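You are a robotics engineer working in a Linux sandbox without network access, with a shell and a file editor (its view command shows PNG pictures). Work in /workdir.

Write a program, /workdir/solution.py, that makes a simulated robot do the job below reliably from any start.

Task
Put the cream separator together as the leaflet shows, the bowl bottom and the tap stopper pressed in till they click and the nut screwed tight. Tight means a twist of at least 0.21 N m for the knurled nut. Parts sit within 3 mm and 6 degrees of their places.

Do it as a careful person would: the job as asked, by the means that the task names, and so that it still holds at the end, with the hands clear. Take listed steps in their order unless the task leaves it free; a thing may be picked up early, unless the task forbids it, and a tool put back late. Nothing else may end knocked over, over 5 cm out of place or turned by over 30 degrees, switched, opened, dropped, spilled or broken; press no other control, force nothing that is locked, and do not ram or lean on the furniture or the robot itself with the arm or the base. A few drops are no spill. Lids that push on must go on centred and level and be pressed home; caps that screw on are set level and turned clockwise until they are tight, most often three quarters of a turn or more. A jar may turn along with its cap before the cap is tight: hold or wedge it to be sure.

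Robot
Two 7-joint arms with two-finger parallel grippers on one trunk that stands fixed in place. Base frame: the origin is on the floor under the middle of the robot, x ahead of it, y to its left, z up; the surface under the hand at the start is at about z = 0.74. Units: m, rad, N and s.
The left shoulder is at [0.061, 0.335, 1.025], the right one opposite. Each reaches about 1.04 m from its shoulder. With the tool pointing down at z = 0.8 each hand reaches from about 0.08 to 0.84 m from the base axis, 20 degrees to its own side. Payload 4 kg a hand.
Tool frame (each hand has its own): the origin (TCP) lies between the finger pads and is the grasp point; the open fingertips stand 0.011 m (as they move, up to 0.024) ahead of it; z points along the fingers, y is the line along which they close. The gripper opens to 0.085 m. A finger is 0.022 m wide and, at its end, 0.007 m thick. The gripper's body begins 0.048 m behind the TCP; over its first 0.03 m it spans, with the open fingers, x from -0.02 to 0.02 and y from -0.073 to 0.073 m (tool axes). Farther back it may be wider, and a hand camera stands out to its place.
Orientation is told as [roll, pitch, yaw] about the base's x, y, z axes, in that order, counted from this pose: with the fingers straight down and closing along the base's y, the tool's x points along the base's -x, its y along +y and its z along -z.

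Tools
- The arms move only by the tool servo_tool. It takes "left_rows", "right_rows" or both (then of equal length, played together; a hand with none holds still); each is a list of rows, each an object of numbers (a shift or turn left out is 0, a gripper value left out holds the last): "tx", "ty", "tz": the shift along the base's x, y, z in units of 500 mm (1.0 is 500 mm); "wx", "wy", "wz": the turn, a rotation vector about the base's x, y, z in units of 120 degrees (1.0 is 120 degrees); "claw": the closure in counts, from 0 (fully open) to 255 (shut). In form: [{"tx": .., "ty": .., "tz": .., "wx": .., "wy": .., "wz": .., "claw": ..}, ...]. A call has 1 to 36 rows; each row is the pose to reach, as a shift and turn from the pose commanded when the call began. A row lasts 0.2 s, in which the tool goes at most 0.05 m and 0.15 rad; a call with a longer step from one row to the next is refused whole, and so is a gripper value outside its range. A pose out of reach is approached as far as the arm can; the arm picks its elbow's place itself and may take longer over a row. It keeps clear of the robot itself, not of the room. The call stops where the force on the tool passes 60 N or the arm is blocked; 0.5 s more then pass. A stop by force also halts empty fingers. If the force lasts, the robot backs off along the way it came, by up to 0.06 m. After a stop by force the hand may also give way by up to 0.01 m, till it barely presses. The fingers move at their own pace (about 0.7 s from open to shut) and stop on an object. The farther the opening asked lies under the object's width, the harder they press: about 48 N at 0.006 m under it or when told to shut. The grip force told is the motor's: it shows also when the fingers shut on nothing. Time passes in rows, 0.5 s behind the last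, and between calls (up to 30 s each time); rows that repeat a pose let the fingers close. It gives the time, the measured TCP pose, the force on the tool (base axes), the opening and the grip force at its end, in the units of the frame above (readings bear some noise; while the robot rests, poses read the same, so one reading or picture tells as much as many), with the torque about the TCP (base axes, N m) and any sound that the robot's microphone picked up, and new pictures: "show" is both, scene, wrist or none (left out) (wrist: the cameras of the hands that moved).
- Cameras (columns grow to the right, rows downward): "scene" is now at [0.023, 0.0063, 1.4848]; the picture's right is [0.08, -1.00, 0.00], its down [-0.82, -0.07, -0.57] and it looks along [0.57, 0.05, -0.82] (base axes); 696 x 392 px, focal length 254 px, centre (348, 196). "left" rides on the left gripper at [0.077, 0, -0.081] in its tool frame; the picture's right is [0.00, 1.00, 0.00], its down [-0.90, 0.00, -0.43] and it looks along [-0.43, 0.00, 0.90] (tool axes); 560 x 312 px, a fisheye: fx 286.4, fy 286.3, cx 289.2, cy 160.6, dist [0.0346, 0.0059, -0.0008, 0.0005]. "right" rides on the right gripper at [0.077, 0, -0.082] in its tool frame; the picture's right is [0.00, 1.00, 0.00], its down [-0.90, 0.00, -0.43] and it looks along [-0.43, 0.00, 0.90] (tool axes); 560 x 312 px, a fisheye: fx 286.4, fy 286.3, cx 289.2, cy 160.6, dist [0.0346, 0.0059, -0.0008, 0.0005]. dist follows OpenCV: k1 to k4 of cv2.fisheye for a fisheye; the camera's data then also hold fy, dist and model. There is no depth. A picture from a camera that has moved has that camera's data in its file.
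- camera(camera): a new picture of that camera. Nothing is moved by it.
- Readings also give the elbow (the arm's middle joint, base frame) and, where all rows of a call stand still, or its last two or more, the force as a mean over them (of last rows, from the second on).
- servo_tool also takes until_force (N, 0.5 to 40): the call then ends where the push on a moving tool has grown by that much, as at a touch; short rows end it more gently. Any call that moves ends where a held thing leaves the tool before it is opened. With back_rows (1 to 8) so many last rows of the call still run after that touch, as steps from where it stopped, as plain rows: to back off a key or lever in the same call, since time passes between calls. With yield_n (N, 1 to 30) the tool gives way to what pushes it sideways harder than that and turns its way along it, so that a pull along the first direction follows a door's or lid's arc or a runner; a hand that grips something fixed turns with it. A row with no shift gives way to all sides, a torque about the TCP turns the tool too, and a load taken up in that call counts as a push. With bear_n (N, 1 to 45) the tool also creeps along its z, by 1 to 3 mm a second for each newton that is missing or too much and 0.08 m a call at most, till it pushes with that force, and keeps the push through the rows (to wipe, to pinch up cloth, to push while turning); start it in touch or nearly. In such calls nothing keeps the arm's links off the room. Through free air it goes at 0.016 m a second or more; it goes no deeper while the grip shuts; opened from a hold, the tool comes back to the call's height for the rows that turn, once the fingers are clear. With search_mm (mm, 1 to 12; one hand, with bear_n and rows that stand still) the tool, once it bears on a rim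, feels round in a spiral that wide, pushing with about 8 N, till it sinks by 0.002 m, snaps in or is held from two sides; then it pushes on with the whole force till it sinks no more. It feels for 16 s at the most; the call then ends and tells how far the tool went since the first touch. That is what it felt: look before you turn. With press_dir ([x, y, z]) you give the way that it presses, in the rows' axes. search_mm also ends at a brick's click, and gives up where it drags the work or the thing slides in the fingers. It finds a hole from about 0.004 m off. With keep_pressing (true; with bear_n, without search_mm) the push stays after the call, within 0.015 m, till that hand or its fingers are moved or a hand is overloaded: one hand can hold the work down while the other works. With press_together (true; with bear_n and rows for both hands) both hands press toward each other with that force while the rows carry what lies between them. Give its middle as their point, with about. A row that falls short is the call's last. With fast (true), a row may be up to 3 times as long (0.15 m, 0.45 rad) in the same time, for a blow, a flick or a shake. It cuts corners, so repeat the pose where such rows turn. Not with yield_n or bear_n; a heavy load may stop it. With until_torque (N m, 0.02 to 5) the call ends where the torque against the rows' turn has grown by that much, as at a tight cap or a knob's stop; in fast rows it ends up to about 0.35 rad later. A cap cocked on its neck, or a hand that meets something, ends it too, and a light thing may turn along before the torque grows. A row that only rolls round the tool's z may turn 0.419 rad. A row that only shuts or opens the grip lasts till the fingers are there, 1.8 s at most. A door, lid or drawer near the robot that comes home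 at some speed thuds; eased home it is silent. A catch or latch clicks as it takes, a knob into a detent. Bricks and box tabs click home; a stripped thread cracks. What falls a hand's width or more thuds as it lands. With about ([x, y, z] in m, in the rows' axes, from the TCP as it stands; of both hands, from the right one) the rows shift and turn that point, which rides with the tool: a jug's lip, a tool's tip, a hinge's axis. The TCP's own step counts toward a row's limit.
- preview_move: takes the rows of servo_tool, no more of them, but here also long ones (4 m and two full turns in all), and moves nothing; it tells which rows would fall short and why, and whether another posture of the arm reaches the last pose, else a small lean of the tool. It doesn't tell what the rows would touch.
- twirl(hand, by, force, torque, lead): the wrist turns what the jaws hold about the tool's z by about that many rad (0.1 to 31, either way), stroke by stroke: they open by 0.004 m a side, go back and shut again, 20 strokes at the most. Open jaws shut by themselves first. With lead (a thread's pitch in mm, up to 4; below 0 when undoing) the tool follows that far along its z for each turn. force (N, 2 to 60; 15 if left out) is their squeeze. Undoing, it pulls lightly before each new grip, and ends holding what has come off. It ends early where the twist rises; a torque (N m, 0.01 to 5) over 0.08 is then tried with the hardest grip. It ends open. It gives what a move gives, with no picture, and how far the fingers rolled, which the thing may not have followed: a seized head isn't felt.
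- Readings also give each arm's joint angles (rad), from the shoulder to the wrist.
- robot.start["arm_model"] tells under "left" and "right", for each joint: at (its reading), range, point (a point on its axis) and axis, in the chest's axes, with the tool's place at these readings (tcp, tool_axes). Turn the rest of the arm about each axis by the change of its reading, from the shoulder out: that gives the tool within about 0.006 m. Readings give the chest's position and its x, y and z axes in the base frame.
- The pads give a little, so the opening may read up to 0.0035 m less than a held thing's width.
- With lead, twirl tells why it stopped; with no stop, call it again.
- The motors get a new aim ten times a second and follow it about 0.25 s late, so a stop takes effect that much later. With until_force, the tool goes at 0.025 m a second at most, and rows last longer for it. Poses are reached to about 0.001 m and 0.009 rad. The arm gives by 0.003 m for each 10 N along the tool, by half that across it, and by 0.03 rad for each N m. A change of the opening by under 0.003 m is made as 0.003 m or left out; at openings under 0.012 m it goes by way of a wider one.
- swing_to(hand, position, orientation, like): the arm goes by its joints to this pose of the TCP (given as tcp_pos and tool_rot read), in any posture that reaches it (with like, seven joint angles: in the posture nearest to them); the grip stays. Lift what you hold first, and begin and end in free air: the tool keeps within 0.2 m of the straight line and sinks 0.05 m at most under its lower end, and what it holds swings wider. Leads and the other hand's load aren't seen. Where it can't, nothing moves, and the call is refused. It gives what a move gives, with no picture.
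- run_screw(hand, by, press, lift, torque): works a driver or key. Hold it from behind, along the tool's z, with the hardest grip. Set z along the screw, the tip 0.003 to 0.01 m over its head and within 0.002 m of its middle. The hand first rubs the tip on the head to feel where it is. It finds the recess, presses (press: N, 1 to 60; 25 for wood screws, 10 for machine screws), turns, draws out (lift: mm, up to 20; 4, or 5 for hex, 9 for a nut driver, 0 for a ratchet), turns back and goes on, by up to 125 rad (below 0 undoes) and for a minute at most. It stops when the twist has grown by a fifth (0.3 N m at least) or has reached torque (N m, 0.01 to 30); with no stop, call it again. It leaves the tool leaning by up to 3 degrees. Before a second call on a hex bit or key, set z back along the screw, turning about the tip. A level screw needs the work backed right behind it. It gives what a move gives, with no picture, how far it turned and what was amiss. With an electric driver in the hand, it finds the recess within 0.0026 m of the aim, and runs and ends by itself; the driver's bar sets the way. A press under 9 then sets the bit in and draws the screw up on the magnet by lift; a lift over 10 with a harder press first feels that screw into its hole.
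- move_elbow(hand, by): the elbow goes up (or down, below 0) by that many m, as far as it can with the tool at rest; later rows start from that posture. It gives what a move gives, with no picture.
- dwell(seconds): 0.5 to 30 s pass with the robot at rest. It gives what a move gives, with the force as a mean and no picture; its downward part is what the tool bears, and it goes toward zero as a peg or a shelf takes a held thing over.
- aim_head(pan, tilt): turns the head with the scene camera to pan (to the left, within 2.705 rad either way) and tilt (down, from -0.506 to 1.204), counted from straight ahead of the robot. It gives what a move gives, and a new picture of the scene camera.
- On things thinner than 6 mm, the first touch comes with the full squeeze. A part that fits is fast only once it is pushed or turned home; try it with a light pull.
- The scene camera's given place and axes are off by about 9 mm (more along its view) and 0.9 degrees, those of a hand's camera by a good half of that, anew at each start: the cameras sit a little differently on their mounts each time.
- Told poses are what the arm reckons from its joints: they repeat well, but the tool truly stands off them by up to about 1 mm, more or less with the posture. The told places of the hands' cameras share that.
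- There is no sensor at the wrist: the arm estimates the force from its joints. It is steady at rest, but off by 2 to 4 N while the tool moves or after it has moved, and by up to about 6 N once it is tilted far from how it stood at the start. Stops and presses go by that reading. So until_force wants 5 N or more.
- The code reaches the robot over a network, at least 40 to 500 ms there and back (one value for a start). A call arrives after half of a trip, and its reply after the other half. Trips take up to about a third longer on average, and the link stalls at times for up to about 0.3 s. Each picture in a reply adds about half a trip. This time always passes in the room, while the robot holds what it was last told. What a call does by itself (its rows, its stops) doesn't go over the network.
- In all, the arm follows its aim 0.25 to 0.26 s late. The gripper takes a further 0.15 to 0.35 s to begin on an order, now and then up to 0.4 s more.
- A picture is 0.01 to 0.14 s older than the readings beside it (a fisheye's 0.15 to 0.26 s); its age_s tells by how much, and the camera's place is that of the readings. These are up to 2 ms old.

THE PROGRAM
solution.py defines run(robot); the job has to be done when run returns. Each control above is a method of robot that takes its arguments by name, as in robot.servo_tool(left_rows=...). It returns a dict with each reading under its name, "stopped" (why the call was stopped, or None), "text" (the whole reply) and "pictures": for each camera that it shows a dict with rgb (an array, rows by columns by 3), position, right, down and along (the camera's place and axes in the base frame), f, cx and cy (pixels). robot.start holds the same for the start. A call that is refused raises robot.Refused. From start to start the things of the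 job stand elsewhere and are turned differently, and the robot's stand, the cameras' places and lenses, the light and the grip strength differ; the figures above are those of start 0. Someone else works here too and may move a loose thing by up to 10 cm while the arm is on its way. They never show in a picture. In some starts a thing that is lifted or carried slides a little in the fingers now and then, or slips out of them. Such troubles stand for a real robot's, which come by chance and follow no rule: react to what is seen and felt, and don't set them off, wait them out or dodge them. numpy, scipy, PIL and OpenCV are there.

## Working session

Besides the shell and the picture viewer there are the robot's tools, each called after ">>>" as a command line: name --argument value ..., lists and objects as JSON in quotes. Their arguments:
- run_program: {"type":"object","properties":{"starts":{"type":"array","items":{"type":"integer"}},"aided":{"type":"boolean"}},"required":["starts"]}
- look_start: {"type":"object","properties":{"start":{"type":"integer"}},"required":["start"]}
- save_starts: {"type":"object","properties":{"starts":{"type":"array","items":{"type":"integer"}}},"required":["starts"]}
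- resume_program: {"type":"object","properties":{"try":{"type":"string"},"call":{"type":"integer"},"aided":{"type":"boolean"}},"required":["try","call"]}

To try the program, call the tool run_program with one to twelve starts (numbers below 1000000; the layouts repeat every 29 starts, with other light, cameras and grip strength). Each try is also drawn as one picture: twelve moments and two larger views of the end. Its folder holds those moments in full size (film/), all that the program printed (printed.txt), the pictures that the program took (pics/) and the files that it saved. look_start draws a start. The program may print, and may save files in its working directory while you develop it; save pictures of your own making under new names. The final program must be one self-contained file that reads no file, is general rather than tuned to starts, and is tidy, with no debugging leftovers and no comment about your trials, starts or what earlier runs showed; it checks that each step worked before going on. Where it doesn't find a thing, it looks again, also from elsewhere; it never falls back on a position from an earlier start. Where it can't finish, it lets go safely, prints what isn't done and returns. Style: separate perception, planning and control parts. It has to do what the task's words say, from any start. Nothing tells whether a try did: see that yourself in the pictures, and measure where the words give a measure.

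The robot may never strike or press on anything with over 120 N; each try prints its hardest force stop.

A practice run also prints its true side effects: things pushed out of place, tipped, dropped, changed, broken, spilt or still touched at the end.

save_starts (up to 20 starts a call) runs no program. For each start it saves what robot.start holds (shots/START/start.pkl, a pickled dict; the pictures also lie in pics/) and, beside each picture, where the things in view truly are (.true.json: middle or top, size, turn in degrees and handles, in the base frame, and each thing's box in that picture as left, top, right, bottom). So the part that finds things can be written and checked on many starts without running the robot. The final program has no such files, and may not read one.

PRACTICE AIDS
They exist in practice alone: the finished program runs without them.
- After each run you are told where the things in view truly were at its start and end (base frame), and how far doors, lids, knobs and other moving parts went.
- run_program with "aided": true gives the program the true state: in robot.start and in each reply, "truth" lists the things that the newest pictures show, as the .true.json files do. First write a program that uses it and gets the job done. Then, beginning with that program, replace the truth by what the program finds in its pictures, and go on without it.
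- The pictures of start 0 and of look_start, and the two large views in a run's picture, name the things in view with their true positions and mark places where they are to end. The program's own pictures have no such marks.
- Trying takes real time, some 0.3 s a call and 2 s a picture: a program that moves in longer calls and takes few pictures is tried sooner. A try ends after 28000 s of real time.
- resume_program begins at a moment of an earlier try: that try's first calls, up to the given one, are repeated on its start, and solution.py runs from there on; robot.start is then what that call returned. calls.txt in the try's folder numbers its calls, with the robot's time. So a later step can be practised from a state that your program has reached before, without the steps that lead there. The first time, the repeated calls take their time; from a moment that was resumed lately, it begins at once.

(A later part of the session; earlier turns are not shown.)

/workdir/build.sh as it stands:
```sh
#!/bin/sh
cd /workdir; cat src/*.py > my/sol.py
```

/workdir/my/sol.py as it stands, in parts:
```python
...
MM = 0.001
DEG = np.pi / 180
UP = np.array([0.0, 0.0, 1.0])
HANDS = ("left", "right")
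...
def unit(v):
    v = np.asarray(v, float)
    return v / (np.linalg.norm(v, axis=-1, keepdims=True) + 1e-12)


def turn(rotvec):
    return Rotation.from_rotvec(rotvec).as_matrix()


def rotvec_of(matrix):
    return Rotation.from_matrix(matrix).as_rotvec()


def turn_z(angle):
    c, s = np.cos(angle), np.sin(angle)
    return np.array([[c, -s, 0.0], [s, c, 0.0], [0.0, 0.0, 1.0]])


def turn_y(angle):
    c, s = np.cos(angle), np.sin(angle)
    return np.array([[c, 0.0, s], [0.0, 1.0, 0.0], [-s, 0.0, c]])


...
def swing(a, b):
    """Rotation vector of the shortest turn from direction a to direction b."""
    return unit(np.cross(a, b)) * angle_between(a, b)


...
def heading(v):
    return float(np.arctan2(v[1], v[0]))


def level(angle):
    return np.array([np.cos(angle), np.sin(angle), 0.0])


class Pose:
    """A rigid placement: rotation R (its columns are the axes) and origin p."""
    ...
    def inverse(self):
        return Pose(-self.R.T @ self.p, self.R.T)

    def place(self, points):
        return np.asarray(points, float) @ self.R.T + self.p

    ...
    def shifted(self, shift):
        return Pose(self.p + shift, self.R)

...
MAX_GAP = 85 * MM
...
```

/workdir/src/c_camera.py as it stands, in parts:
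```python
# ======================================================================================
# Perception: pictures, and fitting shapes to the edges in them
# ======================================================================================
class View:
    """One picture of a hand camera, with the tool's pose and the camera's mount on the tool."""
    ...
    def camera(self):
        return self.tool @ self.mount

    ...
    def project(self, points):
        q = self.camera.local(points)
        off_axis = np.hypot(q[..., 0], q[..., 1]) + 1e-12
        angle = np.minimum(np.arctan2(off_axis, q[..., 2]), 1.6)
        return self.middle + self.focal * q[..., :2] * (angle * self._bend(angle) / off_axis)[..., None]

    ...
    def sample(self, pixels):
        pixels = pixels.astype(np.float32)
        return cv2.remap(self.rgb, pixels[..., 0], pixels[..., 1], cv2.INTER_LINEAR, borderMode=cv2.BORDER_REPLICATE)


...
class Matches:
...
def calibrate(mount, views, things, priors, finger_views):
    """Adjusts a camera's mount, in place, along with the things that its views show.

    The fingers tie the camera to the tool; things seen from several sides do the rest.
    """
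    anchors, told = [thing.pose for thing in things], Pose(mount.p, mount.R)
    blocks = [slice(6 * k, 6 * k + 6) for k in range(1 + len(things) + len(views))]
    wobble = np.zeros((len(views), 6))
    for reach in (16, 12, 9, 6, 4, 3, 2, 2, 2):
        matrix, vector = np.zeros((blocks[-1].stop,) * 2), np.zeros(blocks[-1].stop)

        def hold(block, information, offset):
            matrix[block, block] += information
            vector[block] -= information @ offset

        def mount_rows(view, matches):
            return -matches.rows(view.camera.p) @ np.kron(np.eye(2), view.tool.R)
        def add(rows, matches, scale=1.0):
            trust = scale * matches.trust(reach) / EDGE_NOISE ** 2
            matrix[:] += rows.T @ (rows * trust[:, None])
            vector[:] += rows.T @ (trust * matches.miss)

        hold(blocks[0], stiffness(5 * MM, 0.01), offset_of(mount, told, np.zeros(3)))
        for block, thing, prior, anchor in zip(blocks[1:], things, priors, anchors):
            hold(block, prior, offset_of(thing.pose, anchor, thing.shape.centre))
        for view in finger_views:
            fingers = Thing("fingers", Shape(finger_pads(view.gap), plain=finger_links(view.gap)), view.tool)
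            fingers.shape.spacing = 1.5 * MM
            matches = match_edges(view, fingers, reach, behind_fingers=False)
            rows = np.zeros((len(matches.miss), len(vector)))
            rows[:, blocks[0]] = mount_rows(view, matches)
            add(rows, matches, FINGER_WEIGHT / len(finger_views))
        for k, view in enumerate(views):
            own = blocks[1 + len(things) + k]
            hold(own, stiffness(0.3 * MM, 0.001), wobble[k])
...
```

View /workdir/my/a.png

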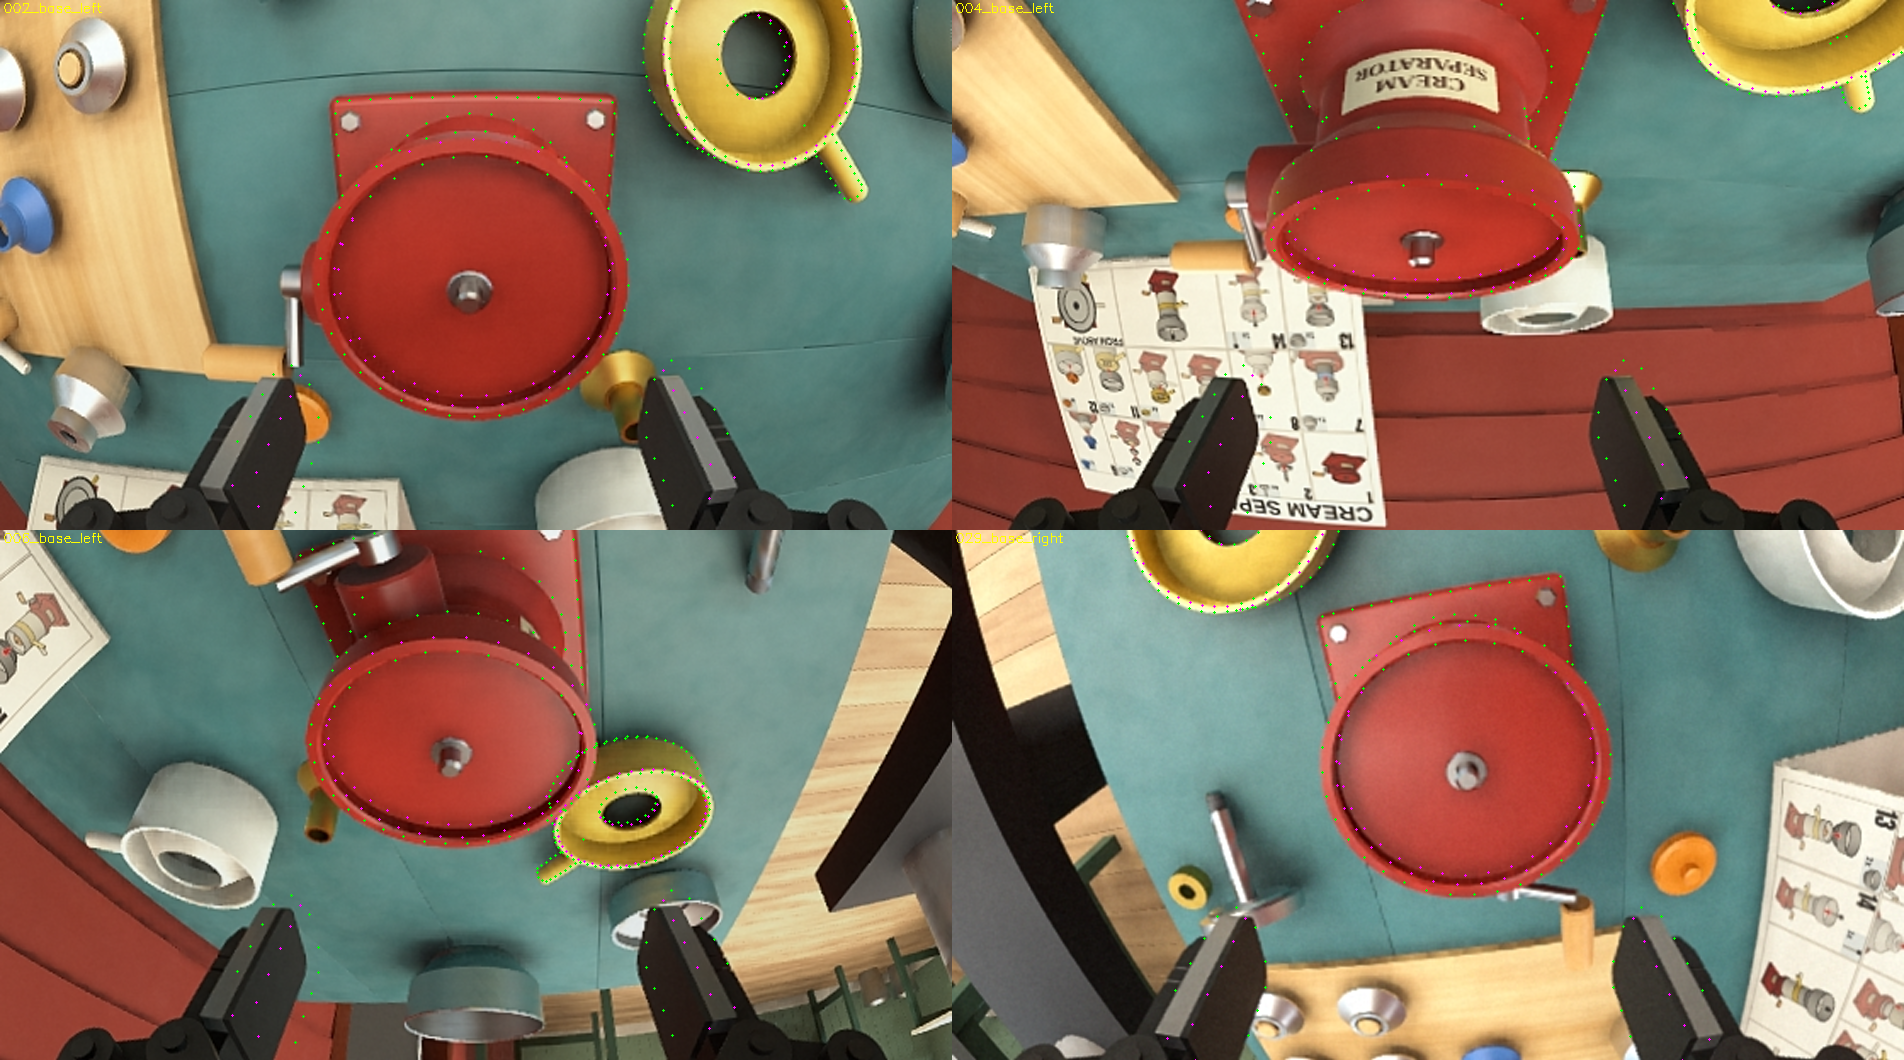

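```bash
cd /workdir; python3 - <<'E'
s=open('src/c_camera.py').read()
s=s.replace("        for view in finger_views:\n            fingers","        for view in finger_views if reach <= 6 else ():\n            fingers").replace("(16, 12, 9, 6, 4, 3, 2, 2, 2)","(16, 12, 9, 7, 7, 6, 4, 3, 2, 2)")
open('src/c_camera.py','w').write(s)
E
cat > src/e_kinematics.py <<'E'


# ======================================================================================
# Planning: what the arms reach
# ======================================================================================

TOOL_DOWN = np.diag([-1.0, 1.0, -1.0])


def tool_axes(camera_side, lean=0.0):
    """Tool orientation with the camera toward a heading and the fingers leaning toward that side."""
    return turn_z(camera_side + np.pi) @ turn_y(lean) @ TOOL_DOWN


class Kinematics:
    """One arm's joints, from the model that the robot tells."""

    STRETCH = 0.734

    def __init__(self, model, chest):
        self.zero = np.array(model["at"])
        self.limit = np.array(model["range"])
        self.points = chest.place(model["point"])
        self.axes = unit(np.array(model["axis"]) @ chest.R.T)
        self.tool = Pose(chest.place(model["tcp"]), chest.R @ Rotation.from_matrix(
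            np.array(model["tool_axes"]).T).as_matrix())
        self.shoulder = np.r_[self.points[0, :2], self.points[1, 2]]
        self.upper = np.linalg.norm(self.points[3] - self.points[1])
        self.fore = np.linalg.norm(self.points[5] - self.points[3])
        self.hand = np.linalg.norm(self.tool.p - self.points[5])
        self.mirror = np.sign(self.axes[6] @ self.tool.axis)

    def chain(self, joints):
        """The tool's pose, and each joint's point and axis, at these angles."""
        pose, points, axes = Pose(), np.empty((7, 3)), np.empty((7, 3))
        for k, rotation in enumerate(turn(self.axes * (joints - self.zero)[:, None])):
            points[k], axes[k] = pose.place(self.points[k]), pose.R @ self.axes[k]
            pose = pose @ Pose(self.points[k] - rotation @ self.points[k], rotation)
        return pose @ self.tool, points, axes

    def track(self, joints, goal, steps=2):
        """The nearest joint angles that bring the tool to the goal, whatever their limits."""
        for _ in range(steps):
            tool, points, axes = self.chain(joints)
            jacobian = np.r_[np.cross(axes, tool.p - points).T, 0.3 * axes.T]
            error = np.r_[goal.p - tool.p, 0.3 * rotvec_of(goal.R @ tool.R.T)]
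            change = jacobian.T @ np.linalg.solve(jacobian @ jacobian.T + 2e-4 * np.eye(6), error)
            joints = joints + change * min(1.0, 0.5 / (np.abs(change).max() + 1e-9))
        return joints

    def upright_posture(self, p, R):
        """Joint angles with the elbow at its highest, for one or many tool poses, and the arm's stretch."""
        z, y = R[..., 2], R[..., 1]
        line = p - self.hand * z - self.shoulder
        stretch = np.linalg.norm(line, axis=-1)
        d = np.clip(stretch, 0.15, self.upper + self.fore - 1e-4)
        pan, out = np.arctan2(line[..., 1], line[..., 0]), np.hypot(line[..., 0], line[..., 1])
        lift = np.arctan2(out, line[..., 2]) - np.arccos((self.upper ** 2 + d * d - self.fore ** 2)
                                                         / (2 * self.upper * d))
        bend = np.arccos((d * d - self.upper ** 2 - self.fore ** 2) / (2 * self.upper * self.fore))
        slope = lift + bend
        fore = np.stack([np.sin(slope) * np.cos(pan), np.sin(slope) * np.sin(pan), np.cos(slope)], -1)
        hinge, wrist = np.stack([-np.sin(pan), np.cos(pan), 0 * pan], -1), unit(np.cross(fore, z))

        def about(axis, a, b):
            return np.arctan2((np.cross(a, b) * axis).sum(-1), (a * b).sum(-1))

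        joints = [-self.mirror * pan, lift, 0 * pan, bend, self.mirror * about(fore, hinge, wrist),
                  np.arccos(np.clip((fore * z).sum(-1), -1, 1)), self.mirror * about(z, -wrist, y)]
        return np.stack(joints, -1), stretch

    def strain(self, p, R):
        """How awkward tool poses are for the arm: 0 at ease, infinite where out of reach."""
        joints, stretch = self.upright_posture(p, R)
        _, lift, _, bend, roll, pitch, spin = np.moveaxis(joints, -1, 0)
        overs = ((stretch - 0.68) / 0.04, (bend - 2.15) / 0.25, (pitch - 1.75) / 0.2, (0.45 - pitch) / 0.25,
                 (np.abs(spin) - 2.4) / 0.35, (np.abs(roll) - 1.9) / 0.6, (0.2 - lift) / 0.3)
        cost = sum(np.maximum(over, 0) ** 2 for over in overs)
        beyond = (stretch > self.STRETCH) | (bend > 2.47) | (pitch > 2.0) | (np.abs(spin) > 2.95) | (
            np.abs(roll) > 2.8)
        return np.where(beyond, np.inf, cost)

    def within_reach(self, pose, stretch=0.715):
        """The pose, drawn level toward the shoulder if it lies too far out."""
        line = pose.p - self.hand * pose.axis - self.shoulder
        out = np.hypot(line[0], line[1])
        allowed = np.sqrt(max(stretch ** 2 - line[2] ** 2, 0.01))
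        return pose.shifted(min(0.0, allowed - out) * level(heading(line)))

    def overrun(self, joints, path):
        """How far past their limits the joints would have to go along a path."""
        worst = 0.0
        for pose in path:
            joints = self.track(joints, pose)
            over = np.maximum(joints - self.limit[:, 1], self.limit[:, 0] - joints)
            worst = max(worst, over[[0, 1, 2, 4, 5, 6]].max() + 0.05)
        return worst


def glide(start, end, step=0.04, extra_turns=0):
    """Poses on the way from one pose to another: a straight shift, a lean and a roll about the fingers."""
    lean = swing(start.axis, end.axis)
    rest = (turn(lean) @ start.R).T @ end.R
    roll = np.arctan2(rest[1, 0], rest[0, 0]) + 2 * np.pi * extra_turns
    count = max(np.linalg.norm(end.p - start.p) / step, (np.linalg.norm(lean) + abs(roll)) / 0.135, 1)
    return [Pose(start.p + (end.p - start.p) * s, turn(lean * s) @ start.R @ turn_z(roll * s))
            for s in np.linspace(0, 1, int(np.ceil(count)) + 1)[1:]]
E
cat > src/g_control.py <<'E'


# ======================================================================================
# Control
# ======================================================================================

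class Rig:
    """The robot, its latest readings and its two arms."""

    def __init__(self, robot):
        self.robot = robot
        self.readings = dict(robot.start)
        self.arms = {hand: Arm(self, hand) for hand in HANDS}

    def call(self, tool, **arguments):
        reply = getattr(self.robot, tool)(**arguments)
        self.readings.update(reply)
        return reply


class Arm:
    """One arm with its gripper and camera. `aim` is the pose that it was last told to hold."""

    def __init__(self, rig, hand):
        self.rig, self.hand = rig, hand
        start = rig.readings
        chest = Pose(start["chest position"], np.array(start["chest axes"]).T)
        self.kinematics = Kinematics(start["arm_model"][hand], chest)
        self.side = 1 if hand == "left" else -1
        picture = start["pictures"][hand]
        axes = Rotation.from_matrix(np.c_[picture["right"], picture["down"], picture["along"]]).as_matrix()
        self.mount = self.pose.inverse() @ Pose(picture["position"], axes)
        self.aim = self.pose

    def read(self, name):
        return np.array(self.rig.readings[f"{self.hand}_{name}"], float)

    @property
    def pose(self):
        return Pose(self.read("tcp_pos"), Rotation.from_euler("xyz", self.read("tool_rot")).as_matrix() @ TOOL_DOWN)

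    @property
    def gap(self):
        return float(self.read("finger_gap"))

    @property
    def joints(self):
        return self.read("joint angles")

    def play(self, poses, gap=None, **options):
        """One call of rows through the poses. Returns the reply."""
        rows = []
        for pose in poses:
            shift, twist = (pose.p - self.aim.p) / 0.5, rotvec_of(pose.R @ self.aim.R.T) / (120 * DEG)
            rows.append(dict(zip(("tx", "ty", "tz", "wx", "wy", "wz"), map(float, (*shift, *twist)))))
            if gap is not None:
                rows[-1]["claw"] = int(np.clip(round(255 * (1 - gap / MAX_GAP)), 0, 255))
        reply = self.rig.call("servo_tool", **{f"{self.hand}_rows": rows}, **options)
        astray = np.linalg.norm(self.pose.p - poses[-1].p) > 8 * MM or np.linalg.norm(
            rotvec_of(self.pose.R @ poses[-1].R.T)) > 0.06
        self.aim = self.pose if reply["stopped"] or astray or "bear_n" in options else poses[-1]
        return reply

    def follow(self, path, gap=None, **options):
        """Goes along a path, in as many calls as it takes. Tells whether it got to the end."""
        while path:
            count = 0
            while count < min(36, len(path)) and np.linalg.norm(rotvec_of(path[count].R @ self.aim.R.T)) < 2.4:
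                count += 1
            part, path = path[:count], path[count:]
            self.play(part, gap, **options)
            if self.aim is not part[-1]:
                return False
        return True

    def move(self, goal, gap=None, step=0.04, **options):
        return self.follow(glide(self.aim, goal, step), gap, **options)

    def grip(self, gap):
        self.play([self.aim], gap)

    def rest(self):
        self.play([self.aim] * 2)

    def swing_to(self, goal):
        """Goes by the joints to the goal, in the posture with the elbow up."""
        like, _ = self.kinematics.upright_posture(goal.p, goal.R)
        try:
            self.rig.call("swing_to", hand=self.hand, position=goal.p.tolist(), like=like.tolist(),
                          orientation=Rotation.from_matrix(goal.R @ TOOL_DOWN).as_euler("xyz").tolist())
        except self.rig.robot.Refused:
            return False
        self.aim = goal if np.linalg.norm(self.pose.p - goal.p) < 3 * MM else self.pose
        return self.aim is goal

    def look(self):
        picture = self.rig.call("camera", camera=self.hand)["pictures"][self.hand]
        return View(picture, self.pose, self.mount, self.gap)
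E
./build.sh
cat > solution.py <<'E'
import sys;sys.path.insert(0,'/workdir/my')
from sol import *
import pickle
np.set_printoptions(precision=3,suppress=True,linewidth=170)
def run(robot):
    rig=Rig(robot);out=[]
    def keep(a,tag):
        a.rest();v=a.look();p=rig.readings['pictures'][a.hand]
        out.append(dict(tag=tag,hand=a.hand,pic=p,tool=(v.tool.p,v.tool.R),gap=v.gap,mount=(a.mount.p.copy(),a.mount.R.copy()),q=a.joints,truth=rig.readings.get('truth')))
        print(a.hand,tag,(a.pose.p-a.aim.p)*1000,a.joints,a.kinematics.upright_posture(a.aim.p,a.aim.R)[0],a.kinematics.strain(a.aim.p,a.aim.R).round(2),rig.readings['time'])
        return v
    def campose(a,eye,side,lean):
        R=tool_axes(side,lean);return Pose(np.array(eye)-R@a.mount.p,R)
    park={h:Pose([0.47,0.5*a.side,1.14],tool_axes(0,15*DEG)) for h,a in rig.arms.items()}
    for h,a in rig.arms.items():
        a.move(Pose(np.r_[a.aim.p[:2],max(a.aim.p[2],1.12)],a.aim.R))
        print(a.swing_to(park[h]),rig.readings['text'][-300:].replace('\n','|'),rig.readings['time'])
    base=None
    for h,a in rig.arms.items():
        V=[]
        for x,y in((0.52,0.42),(0.76,0.42),(0.76,0.12),(0.52,0.12)):
            a.move(campose(a,[x,y*a.side,1.2],0,(20 if x<0.6 else 28)*DEG));V.append(keep(a,'survey'))
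        if base is None:
            v=V[-1];X,Y=np.mgrid[0.4:0.8:0.002,-0.25:0.25:0.002];im=v.sample(v.project(np.dstack([X,Y,0*X+0.836])))
            red=((im[...,0]>1.5*im[...,1])&(im[...,0]>1.5*im[...,2])&(im[...,1]<1.3*im[...,2]+10)).astype(np.float32)
            y,x=np.mgrid[-40:41,-40:41];rr=np.hypot(x,y)*0.002;k=(rr<0.061)*1.0-((rr>0.064)&(rr<0.074))*1.0
            sc=cv2.filter2D(red,-1,k.astype(np.float32));i=sc.argmax();base=np.array([X.flat[i],Y.flat[i],0.836]);print(base)
        out_dir=heading(base-a.kinematics.shoulder)
        for side,lean,ah in((0,25,0.11),(75,15,0.09),(130,-15,0.09),(0,10,0.07),(-75,15,0.09),(-130,-15,0.09)):
            R=tool_axes(out_dir+side*DEG,lean*DEG)
            R=turn(np.cross(level(out_dir),UP)*(0 if side==0 else 12*DEG))@R
            g=a.kinematics.within_reach(Pose(base-R[:,2]*ah,R))
            print('ok',a.move(g,gap=0.085 if side else 0.03),end=' ');keep(a,'calib')
        a.move(a.kinematics.within_reach(Pose(np.r_[a.aim.p[:2],1.1],tool_axes(out_dir-45*DEG,10*DEG))));a.move(park[h],gap=0.085)
    pickle.dump(out,open('views.pkl','wb'))
    a=rig.arms['left']
    r=robot.preview_move(left_rows=[dict(tx=0.2),dict(tx=0.9)]);print(r)
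    r=robot.preview_move(left_rows=[dict(wz=1.0),dict(wz=2.0)]);print(r)
    r=robot.preview_move(left_rows=[dict(tx=0.1)]);print(r)
E
```

```text
(no output)
```

>>> run_program --starts '[14]' --aided true

```text
start 14: the program ran to its end; ended at 136 s after 71 calls; force stops 0; side effects: none; picture: runs/008_start14/film.png
truly, at the start (base frame, m): rubber ring middle [0.653, -0.361, 0.762], turned -91.0 degrees; milk distributor middle [0.82, -0.394, 0.765], turned -77.0 degrees; cone disc middle [0.481, -0.177, 0.77], turned -91.0 degrees; cone disc middle [0.479, -0.267, 0.77], turned -91.0 degrees; cone disc middle [0.477, -0.357, 0.77], turned -91.0 degrees; cone disc middle [0.569, -0.179, 0.77], turned -91.0 degrees; cone disc middle [0.567, -0.269, 0.77], turned -91.0 degrees; cone disc middle [0.565, -0.359, 0.77], turned -91.0 degrees; necked disc middle [0.655, -0.271, 0.776], turned -91.0 degrees; bowl hood middle [0.743, -0.273, 0.781], turned -91.0 degrees; skim milk spout middle [0.85, 0.184, 0.774], turned 103.0 degrees; cream spout middle [0.547, 0.252, 0.758], turned -33.0 degrees; float chamber middle [0.582, 0.532, 0.76], turned 35.0 degrees; milk tank middle [0.878, 0.438, 0.786], turned -37.0 degrees; bowl bottom middle [0.549, 0.025, 0.762], turned 44.0 degrees; knurled nut middle [0.704, 0.167, 0.746], turned -81.0 degrees
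truly, at the end (base frame, m): rubber ring middle [0.653, -0.361, 0.762], turned -91.0 degrees; milk distributor middle [0.82, -0.394, 0.765], turned -77.0 degrees; cone disc middle [0.481, -0.177, 0.77], turned -91.0 degrees; cone disc middle [0.479, -0.267, 0.77], turned -91.0 degrees; cone disc middle [0.477, -0.357, 0.77], turned -91.0 degrees; cone disc middle [0.569, -0.179, 0.77], turned -91.0 degrees; cone disc middle [0.567, -0.269, 0.77], turned -91.0 degrees; cone disc middle [0.565, -0.359, 0.77], turned -91.0 degrees; necked disc middle [0.655, -0.271, 0.776], turned -91.0 degrees; bowl hood middle [0.743, -0.273, 0.781], turned -91.0 degrees; skim milk spout middle [0.85, 0.184, 0.774], turned 103.0 degrees; cream spout middle [0.547, 0.252, 0.758], turned -33.0 degrees; float chamber middle [0.582, 0.532, 0.76], turned 35.0 degrees; milk tank middle [0.878, 0.438, 0.786], turned -37.0 degrees; milk float middle [0.806, 0.028, 0.752], turned -125.0 degrees; bowl bottom middle [0.549, 0.025, 0.762], turned 44.0 degrees
62], 'size': [0.074, 0.074, 0.09], 'yaw': 44.0, 'tilt': 111, 'foot_top_z': [0.711, 0.813]}], 'pictures': {}}
{'stopped': None, 'text': 'every row is in reach', 'every row is in reach': '', 'truth': [{'name': 'rubber ring', 'centre': [0.653, -0.361, 0.762], 'size': [0.072, 0.072, 0.005], 'yaw': -91.0, 'tilt': 0, 'foot_top_z': [0.76, 0.765]}, {'name': 'milk distributor', 'centre': [0.82, -0.394, 0.765], 'size': [0.054, 0.054, 0.05], 'yaw': -77.0, 'tilt': 0, 'foot_top_z': [0.74, 0.79]}, {'name': 'cone disc', 'centre': [0.481, -0.177, 0.77], 'size': [0.056, 0.056, 0.016], 'yaw': -91.0, 'tilt': 0, 'foot_top_z': [0.761, 0.778]}, {'name': 'cone disc', 'centre': [0.479, -0.267, 0.77], 'size': [0.056, 0.056, 0.016], 'yaw': -91.0, 'tilt': 0, 'foot_top_z':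 [0.761, 0.778]}, {'name': 'cone disc', 'centre': [0.477, -0.357, 0.77], 'size': [0.056, 0.056, 0.016], 'yaw': -91.0, 'tilt': 0, 'foot_top_z': [0.761, 0.778]}, {'name': 'cone disc', 'centre': [0.569, -0.179, 0.77], 'size': [0.056, 0.056, 0.016], 'yaw': -91.0, 'tilt': 0, 'foot_top_z': [0.761, 0.778]}, {'name': 'cone disc', 'centre': [0.567, -0.269, 0.77], 'size': [0.056, 0.056, 0.016], 'yaw': -91.0, 'tilt': 0, 'foot_top_z': [0.761, 0.778]}, {'name': 'cone disc', 'centre': [0.565, -0.359, 0.77], 'size': [0.056, 0.056, 0.016], 'yaw': -91.0, 'tilt': 0, 'foot_top_z': [0.761, 0.778]}, {'name': 'necked disc', 'centre': [0.655, -0.271, 0.776], 'size': [0.056, 0.056, 0.028], 'yaw': -91.0, 'tilt': 0, 'foot_top_z': [0.761, 0.79]}, {'name': 'bowl hood', 'centre': [0.743, -0.273, 0.781], 'size': [0.072, 0.072, 0.062], 'yaw': -91.0, 'tilt': 0, 'foot_top_z': [0.75, 0.811]}, {'name': 'skim milk spout', 'centre': [0.85, 0.184, 0.774], 'size': [0.186, 0.117, 0.068], 'yaw': 103.0, 'tilt': 0, 'foot_top_z': [0.74, 0.808]}, {'name': 'cream spout', 'centre': [0.547, 0.252, 0.758], 'size': [0.132, 0.159, 0.036], 'yaw': -33.0, 'tilt': 0, 'foot_top_z': [0.74, 0.776]}, {'name': 'float chamber', 'centre': [0.582, 0.532, 0.76], 'size': [0.117, 0.117, 0.04], 'yaw': 35.0, 'tilt': 0, 'foot_top_z': [0.74, 0.78]}, {'name': 'milk tank', 'centre': [0.878, 0.438, 0.786], 'size': [0.176, 0.176, 0.092], 'yaw': -37.0, 'tilt': 0, 'foot_top_z': [0.74, 0.832]}, {'name': 'milk float', 'centre': [0.806, 0.028, 0.752], 'size': [0.05, 0.05, 0.025], 'yaw': -125.0, 'tilt': 0, 'foot_top_z': [0.74, 0.765]}, {'name': 'bowl bottom', 'centre': [0.549, 0.025, 0.762], 'size': [0.074, 0.074, 0.09], 'yaw': 44.0, 'tilt': 111, 'foot_top_z': [0.711, 0.813]}], 'pictures': {}}
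```

```bash
cd /workdir; ls; ls src my runs; cat build.sh; cat solution.py; cut -c1-300 runs/008_start14/printed.txt | head -80
```

```text
build.sh
my
pics
runs
shots
solution.py
src
start0
my:
M.npy
__pycache__
a.png
b.png
ba.pkl
ba.py
base0.py
c.png
cam.py
dv.py
lib0.py
lib1.py
mont.py
p2.py
prof.py
sol.py
t1.py
tomo.py
truth.py

runs:
002_start1
004_start0
005_start0
006_start0
007_start0
008_start14

src:
a_geometry.py
b_shapes.py
c_camera.py
e_kinematics.py
g_control.py
#!/bin/sh
cd /workdir; cat src/*.py > my/sol.py
import sys;sys.path.insert(0,'/workdir/my')
from sol import *
import pickle
np.set_printoptions(precision=3,suppress=True,linewidth=170)
def run(robot):
    rig=Rig(robot);out=[]
    def keep(a,tag):
        a.rest();v=a.look();p=rig.readings['pictures'][a.hand]
        out.append(dict(tag=tag,hand=a.hand,pic=p,tool=(v.tool.p,v.tool.R),gap=v.gap,mount=(a.mount.p.copy(),a.mount.R.copy()),q=a.joints,truth=rig.readings.get('truth')))
        print(a.hand,tag,(a.pose.p-a.aim.p)*1000,a.joints,a.kinematics.upright_posture(a.aim.p,a.aim.R)[0],a.kinematics.strain(a.aim.p,a.aim.R).round(2),rig.readings['time'])
        return v
    def campose(a,eye,side,lean):
        R=tool_axes(side,lean);return Pose(np.array(eye)-R@a.mount.p,R)
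    park={h:Pose([0.47,0.5*a.side,1.14],tool_axes(0,15*DEG)) for h,a in rig.arms.items()}
    for h,a in rig.arms.items():
        a.move(Pose(np.r_[a.aim.p[:2],max(a.aim.p[2],1.12)],a.aim.R))
        print(a.swing_to(park[h]),rig.readings['text'][-300:].replace('\n','|'),rig.readings['time'])
    base=None
    for h,a in rig.arms.items():
        V=[]
        for x,y in((0.52,0.42),(0.76,0.42),(0.76,0.12),(0.52,0.12)):
            a.move(campose(a,[x,y*a.side,1.2],0,(20 if x<0.6 else 28)*DEG));V.append(keep(a,'survey'))
        if base is None:
            v=V[-1];X,Y=np.mgrid[0.4:0.8:0.002,-0.25:0.25:0.002];im=v.sample(v.project(np.dstack([X,Y,0*X+0.836])))
            red=((im[...,0]>1.5*im[...,1])&(im[...,0]>1.5*im[...,2])&(im[...,1]<1.3*im[...,2]+10)).astype(np.float32)
            y,x=np.mgrid[-40:41,-40:41];rr=np.hypot(x,y)*0.002;k=(rr<0.061)*1.0-((rr>0.064)&(rr<0.074))*1.0
            sc=cv2.filter2D(red,-1,k.astype(np.float32));i=sc.argmax();base=np.array([X.flat[i],Y.flat[i],0.836]);print(base)
        out_dir=heading(base-a.kinematics.shoulder)
        for side,lean,ah in((0,25,0.11),(75,15,0.09),(130,-15,0.09),(0,10,0.07),(-75,15,0.09),(-130,-15,0.09)):
            R=tool_axes(out_dir+side*DEG,lean*DEG)
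            R=turn(np.cross(level(out_dir),UP)*(0 if side==0 else 12*DEG))@R
            g=a.kinematics.within_reach(Pose(base-R[:,2]*ah,R))
            print('ok',a.move(g,gap=0.085 if side else 0.03),end=' ');keep(a,'calib')
        a.move(a.kinematics.within_reach(Pose(np.r_[a.aim.p[:2],1.1],tool_axes(out_dir-45*DEG,10*DEG))));a.move(park[h],gap=0.085)
    pickle.dump(out,open('views.pkl','wb'))
    a=rig.arms['left']
    r=robot.preview_move(left_rows=[dict(tx=0.2),dict(tx=0.9)]);print(r)
    r=robot.preview_move(left_rows=[dict(wz=1.0),dict(wz=2.0)]);print(r)
    r=robot.preview_move(left_rows=[dict(tx=0.1)]);print(r)
True  0.05]|right_finger_gap: 0.0851|right_grasp_force: 0.1|right_joint angles: [-0.206, 0.475, -0.785, 1.356, 0.332, 1.442, 2.578]|right_elbow: [0.2433, -0.3761, 1.4011]|chest position: [-0.0001, -0.0, 1.0248]|chest axes: [[1.0, 0.0, 0.0], [0.0, 1.0, 0.0], [0.0, 0.0, 1.0]]|head pan, tilt: [0.101, 0
True , -0.19]|right_finger_gap: 0.0851|right_grasp_force: 0.1|right_joint angles: [-0.518, 0.136, -0.051, 1.445, -0.112, 1.328, 0.483]|right_elbow: [0.107, -0.363, 1.442]|chest position: [-0.0001, -0.0, 1.0248]|chest axes: [[1.0, 0.0, 0.0], [0.0, 1.0, 0.0], [0.0, 0.0, 1.0]]|head pan, tilt: [0.101, 0
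left survey [-0.246 -0.3    0.08 ] [-0.363  0.033 -0.08   1.723 -0.106  1.052  0.319] [-0.283  0.032  0.     1.722 -0.11   1.053  0.321] 0.31 19.3
left survey [-0.01  -0.4   -0.549] [-0.215  0.552 -0.08   1.082 -0.04   1.028  0.168] [-0.17   0.548  0.     1.083 -0.093  1.03   0.198] 0.0 25.0
left survey [0.29  0.5   0.851] [ 0.387  0.637  0.026  0.923  0.169  1.124 -0.41 ] [ 0.38   0.64  -0.     0.922  0.194  1.129 -0.423] 0.0 30.9
left survey [-0.446  0.2   -0.02 ] [ 0.574  0.154 -0.019  1.585  0.215  1.119 -0.66 ] [ 0.596  0.154 -0.     1.586  0.215  1.119 -0.662] 0.02 35.2
[0.646 0.066 0.836]
ok True left calib [-0.413  0.208  0.006] [ 0.333  0.513 -0.129  1.656  0.133  0.539 -0.106] [ 0.423  0.509 -0.     1.656  0.     0.54  -0.   ] 0.0 39.4
ok True left calib [-0.203 -0.23   0.42 ] [ 0.852  0.705  0.442  1.372  0.003  0.867 -1.457] [ 0.607  0.684 -0.     1.36   0.383  0.907 -1.729] 0.0 44.6
ok True left calib [ 0.005  0.092 -0.121] [ 0.428  0.611  0.264  1.55  -0.63   0.752 -1.646] [ 0.265  0.607 -0.     1.538 -0.408  0.692 -1.814] 0.0 49.8
ok True left calib [0.483 0.208 0.263] [ 0.38   0.754 -0.084  1.218  0.075  0.997 -0.052] [ 0.423  0.752 -0.     1.219 -0.     0.996  0.   ] 0.0 56.4
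ok True left calib [-0.284  0.14  -0.08 ] [-0.086  0.77  -0.613  1.344  0.18   0.876  1.33 ] [ 0.239  0.684 -0.     1.36  -0.383  0.907  1.729] 0.0 61.5
ok True left calib [ 0.262  0.032 -0.021] [ 0.311  0.656 -0.443  1.527  0.778  0.813  1.55 ] [ 0.581  0.607 -0.     1.538  0.408  0.692  1.814] 0.0 66.5
right survey [-0.06   0.     0.158] [-0.408  0.035 -0.126  1.717 -0.105  1.059  0.318] [-0.283  0.029 -0.     1.723 -0.11   1.056  0.321] 0.32 77.8
right survey [0.38  0.3   0.687] [-0.213  0.548 -0.079  1.08  -0.037  1.031  0.166] [-0.17   0.544 -0.     1.087 -0.093  1.03   0.198] 0.0 83.5
right survey [0.18  0.    0.187] [ 0.389  0.637  0.026  0.923  0.171  1.127 -0.412] [ 0.381  0.637  0.     0.926  0.195  1.128 -0.424] 0.0 87.8
right survey [ 0.34  -0.1   -0.142] [ 0.581  0.15  -0.019  1.588  0.223  1.117 -0.668] [ 0.597  0.151  0.     1.586  0.215  1.121 -0.664] 0.03 92.7
ok True right calib [ 0.22  -0.074  0.806] [ 0.482  0.651 -0.188  1.408  0.19   0.658 -0.136] [ 0.594  0.641  0.     1.413  0.     0.652 -0.   ] 0.0 97.6
ok True right calib [ 0.066 -0.236 -0.18 ] [ 0.14   0.937 -0.702  1.04   0.318  1.038  1.274] [ 0.43   0.832  0.     1.063 -0.343  1.039  1.645] 0.0 103.6
ok True right calib [0.002 0.033 0.179] [ 0.457  0.81  -0.548  1.264  0.841  0.955  1.611] [0.734 0.741 0.    1.276 0.35  0.806 1.905] 0.0 108.5
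ok True right calib [-0.328 -0.195  0.363] [ 0.497  0.939 -0.257  0.864  0.229  1.189 -0.106] [ 0.594  0.92   0.     0.874  0.     1.172 -0.   ] 0.0 115.0
ok True right calib [ 0.159 -0.023 -0.28 ] [ 0.848  0.834  0.206  1.068  0.157  1.016 -1.536] [ 0.759  0.832  0.     1.063  0.343  1.039 -1.645] 0.0 120.2
ok True right calib [ 0.122  0.104 -0.621] [ 0.475  0.742  0.037  1.276 -0.379  0.813 -1.885] [ 0.454  0.741  0.     1.276 -0.35   0.806 -1.905] 0.0 125.3
{'stopped': None, 'text': 'left hand would fall short: row 2 (row 2: joint 4 at its end (1 is at the shoulder); short by 0.195 m and 0.0 rad; no clear posture reaches the last pose from here)', 'left hand would fall short': 'row 2 (row 2: joint 4 at its end (1 is at the shoulder); short by 0.195 m a
{'stopped': None, 'text': 'left hand would fall short: row 2 (row 2: joint 6, 7 at its end (1 is at the shoulder); short by 0.001 m and 0.401 rad; another posture of the arm reaches the last pose)', 'left hand would fall short': 'row 2 (row 2: joint 6, 7 at its end (1 is at the shoulder); short by 0
{'stopped': None, 'text': 'every row is in reach', 'every row is in reach': '', 'truth': [{'name': 'rubber ring', 'centre': [0.653, -0.361, 0.762], 'size': [0.072, 0.072, 0.005], 'yaw': -91.0, 'tilt': 0, 'foot_top_z': [0.76, 0.765]}, {'name': 'milk distributor', 'centre': [0.82, -0.394, 0.765], 'siz
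```

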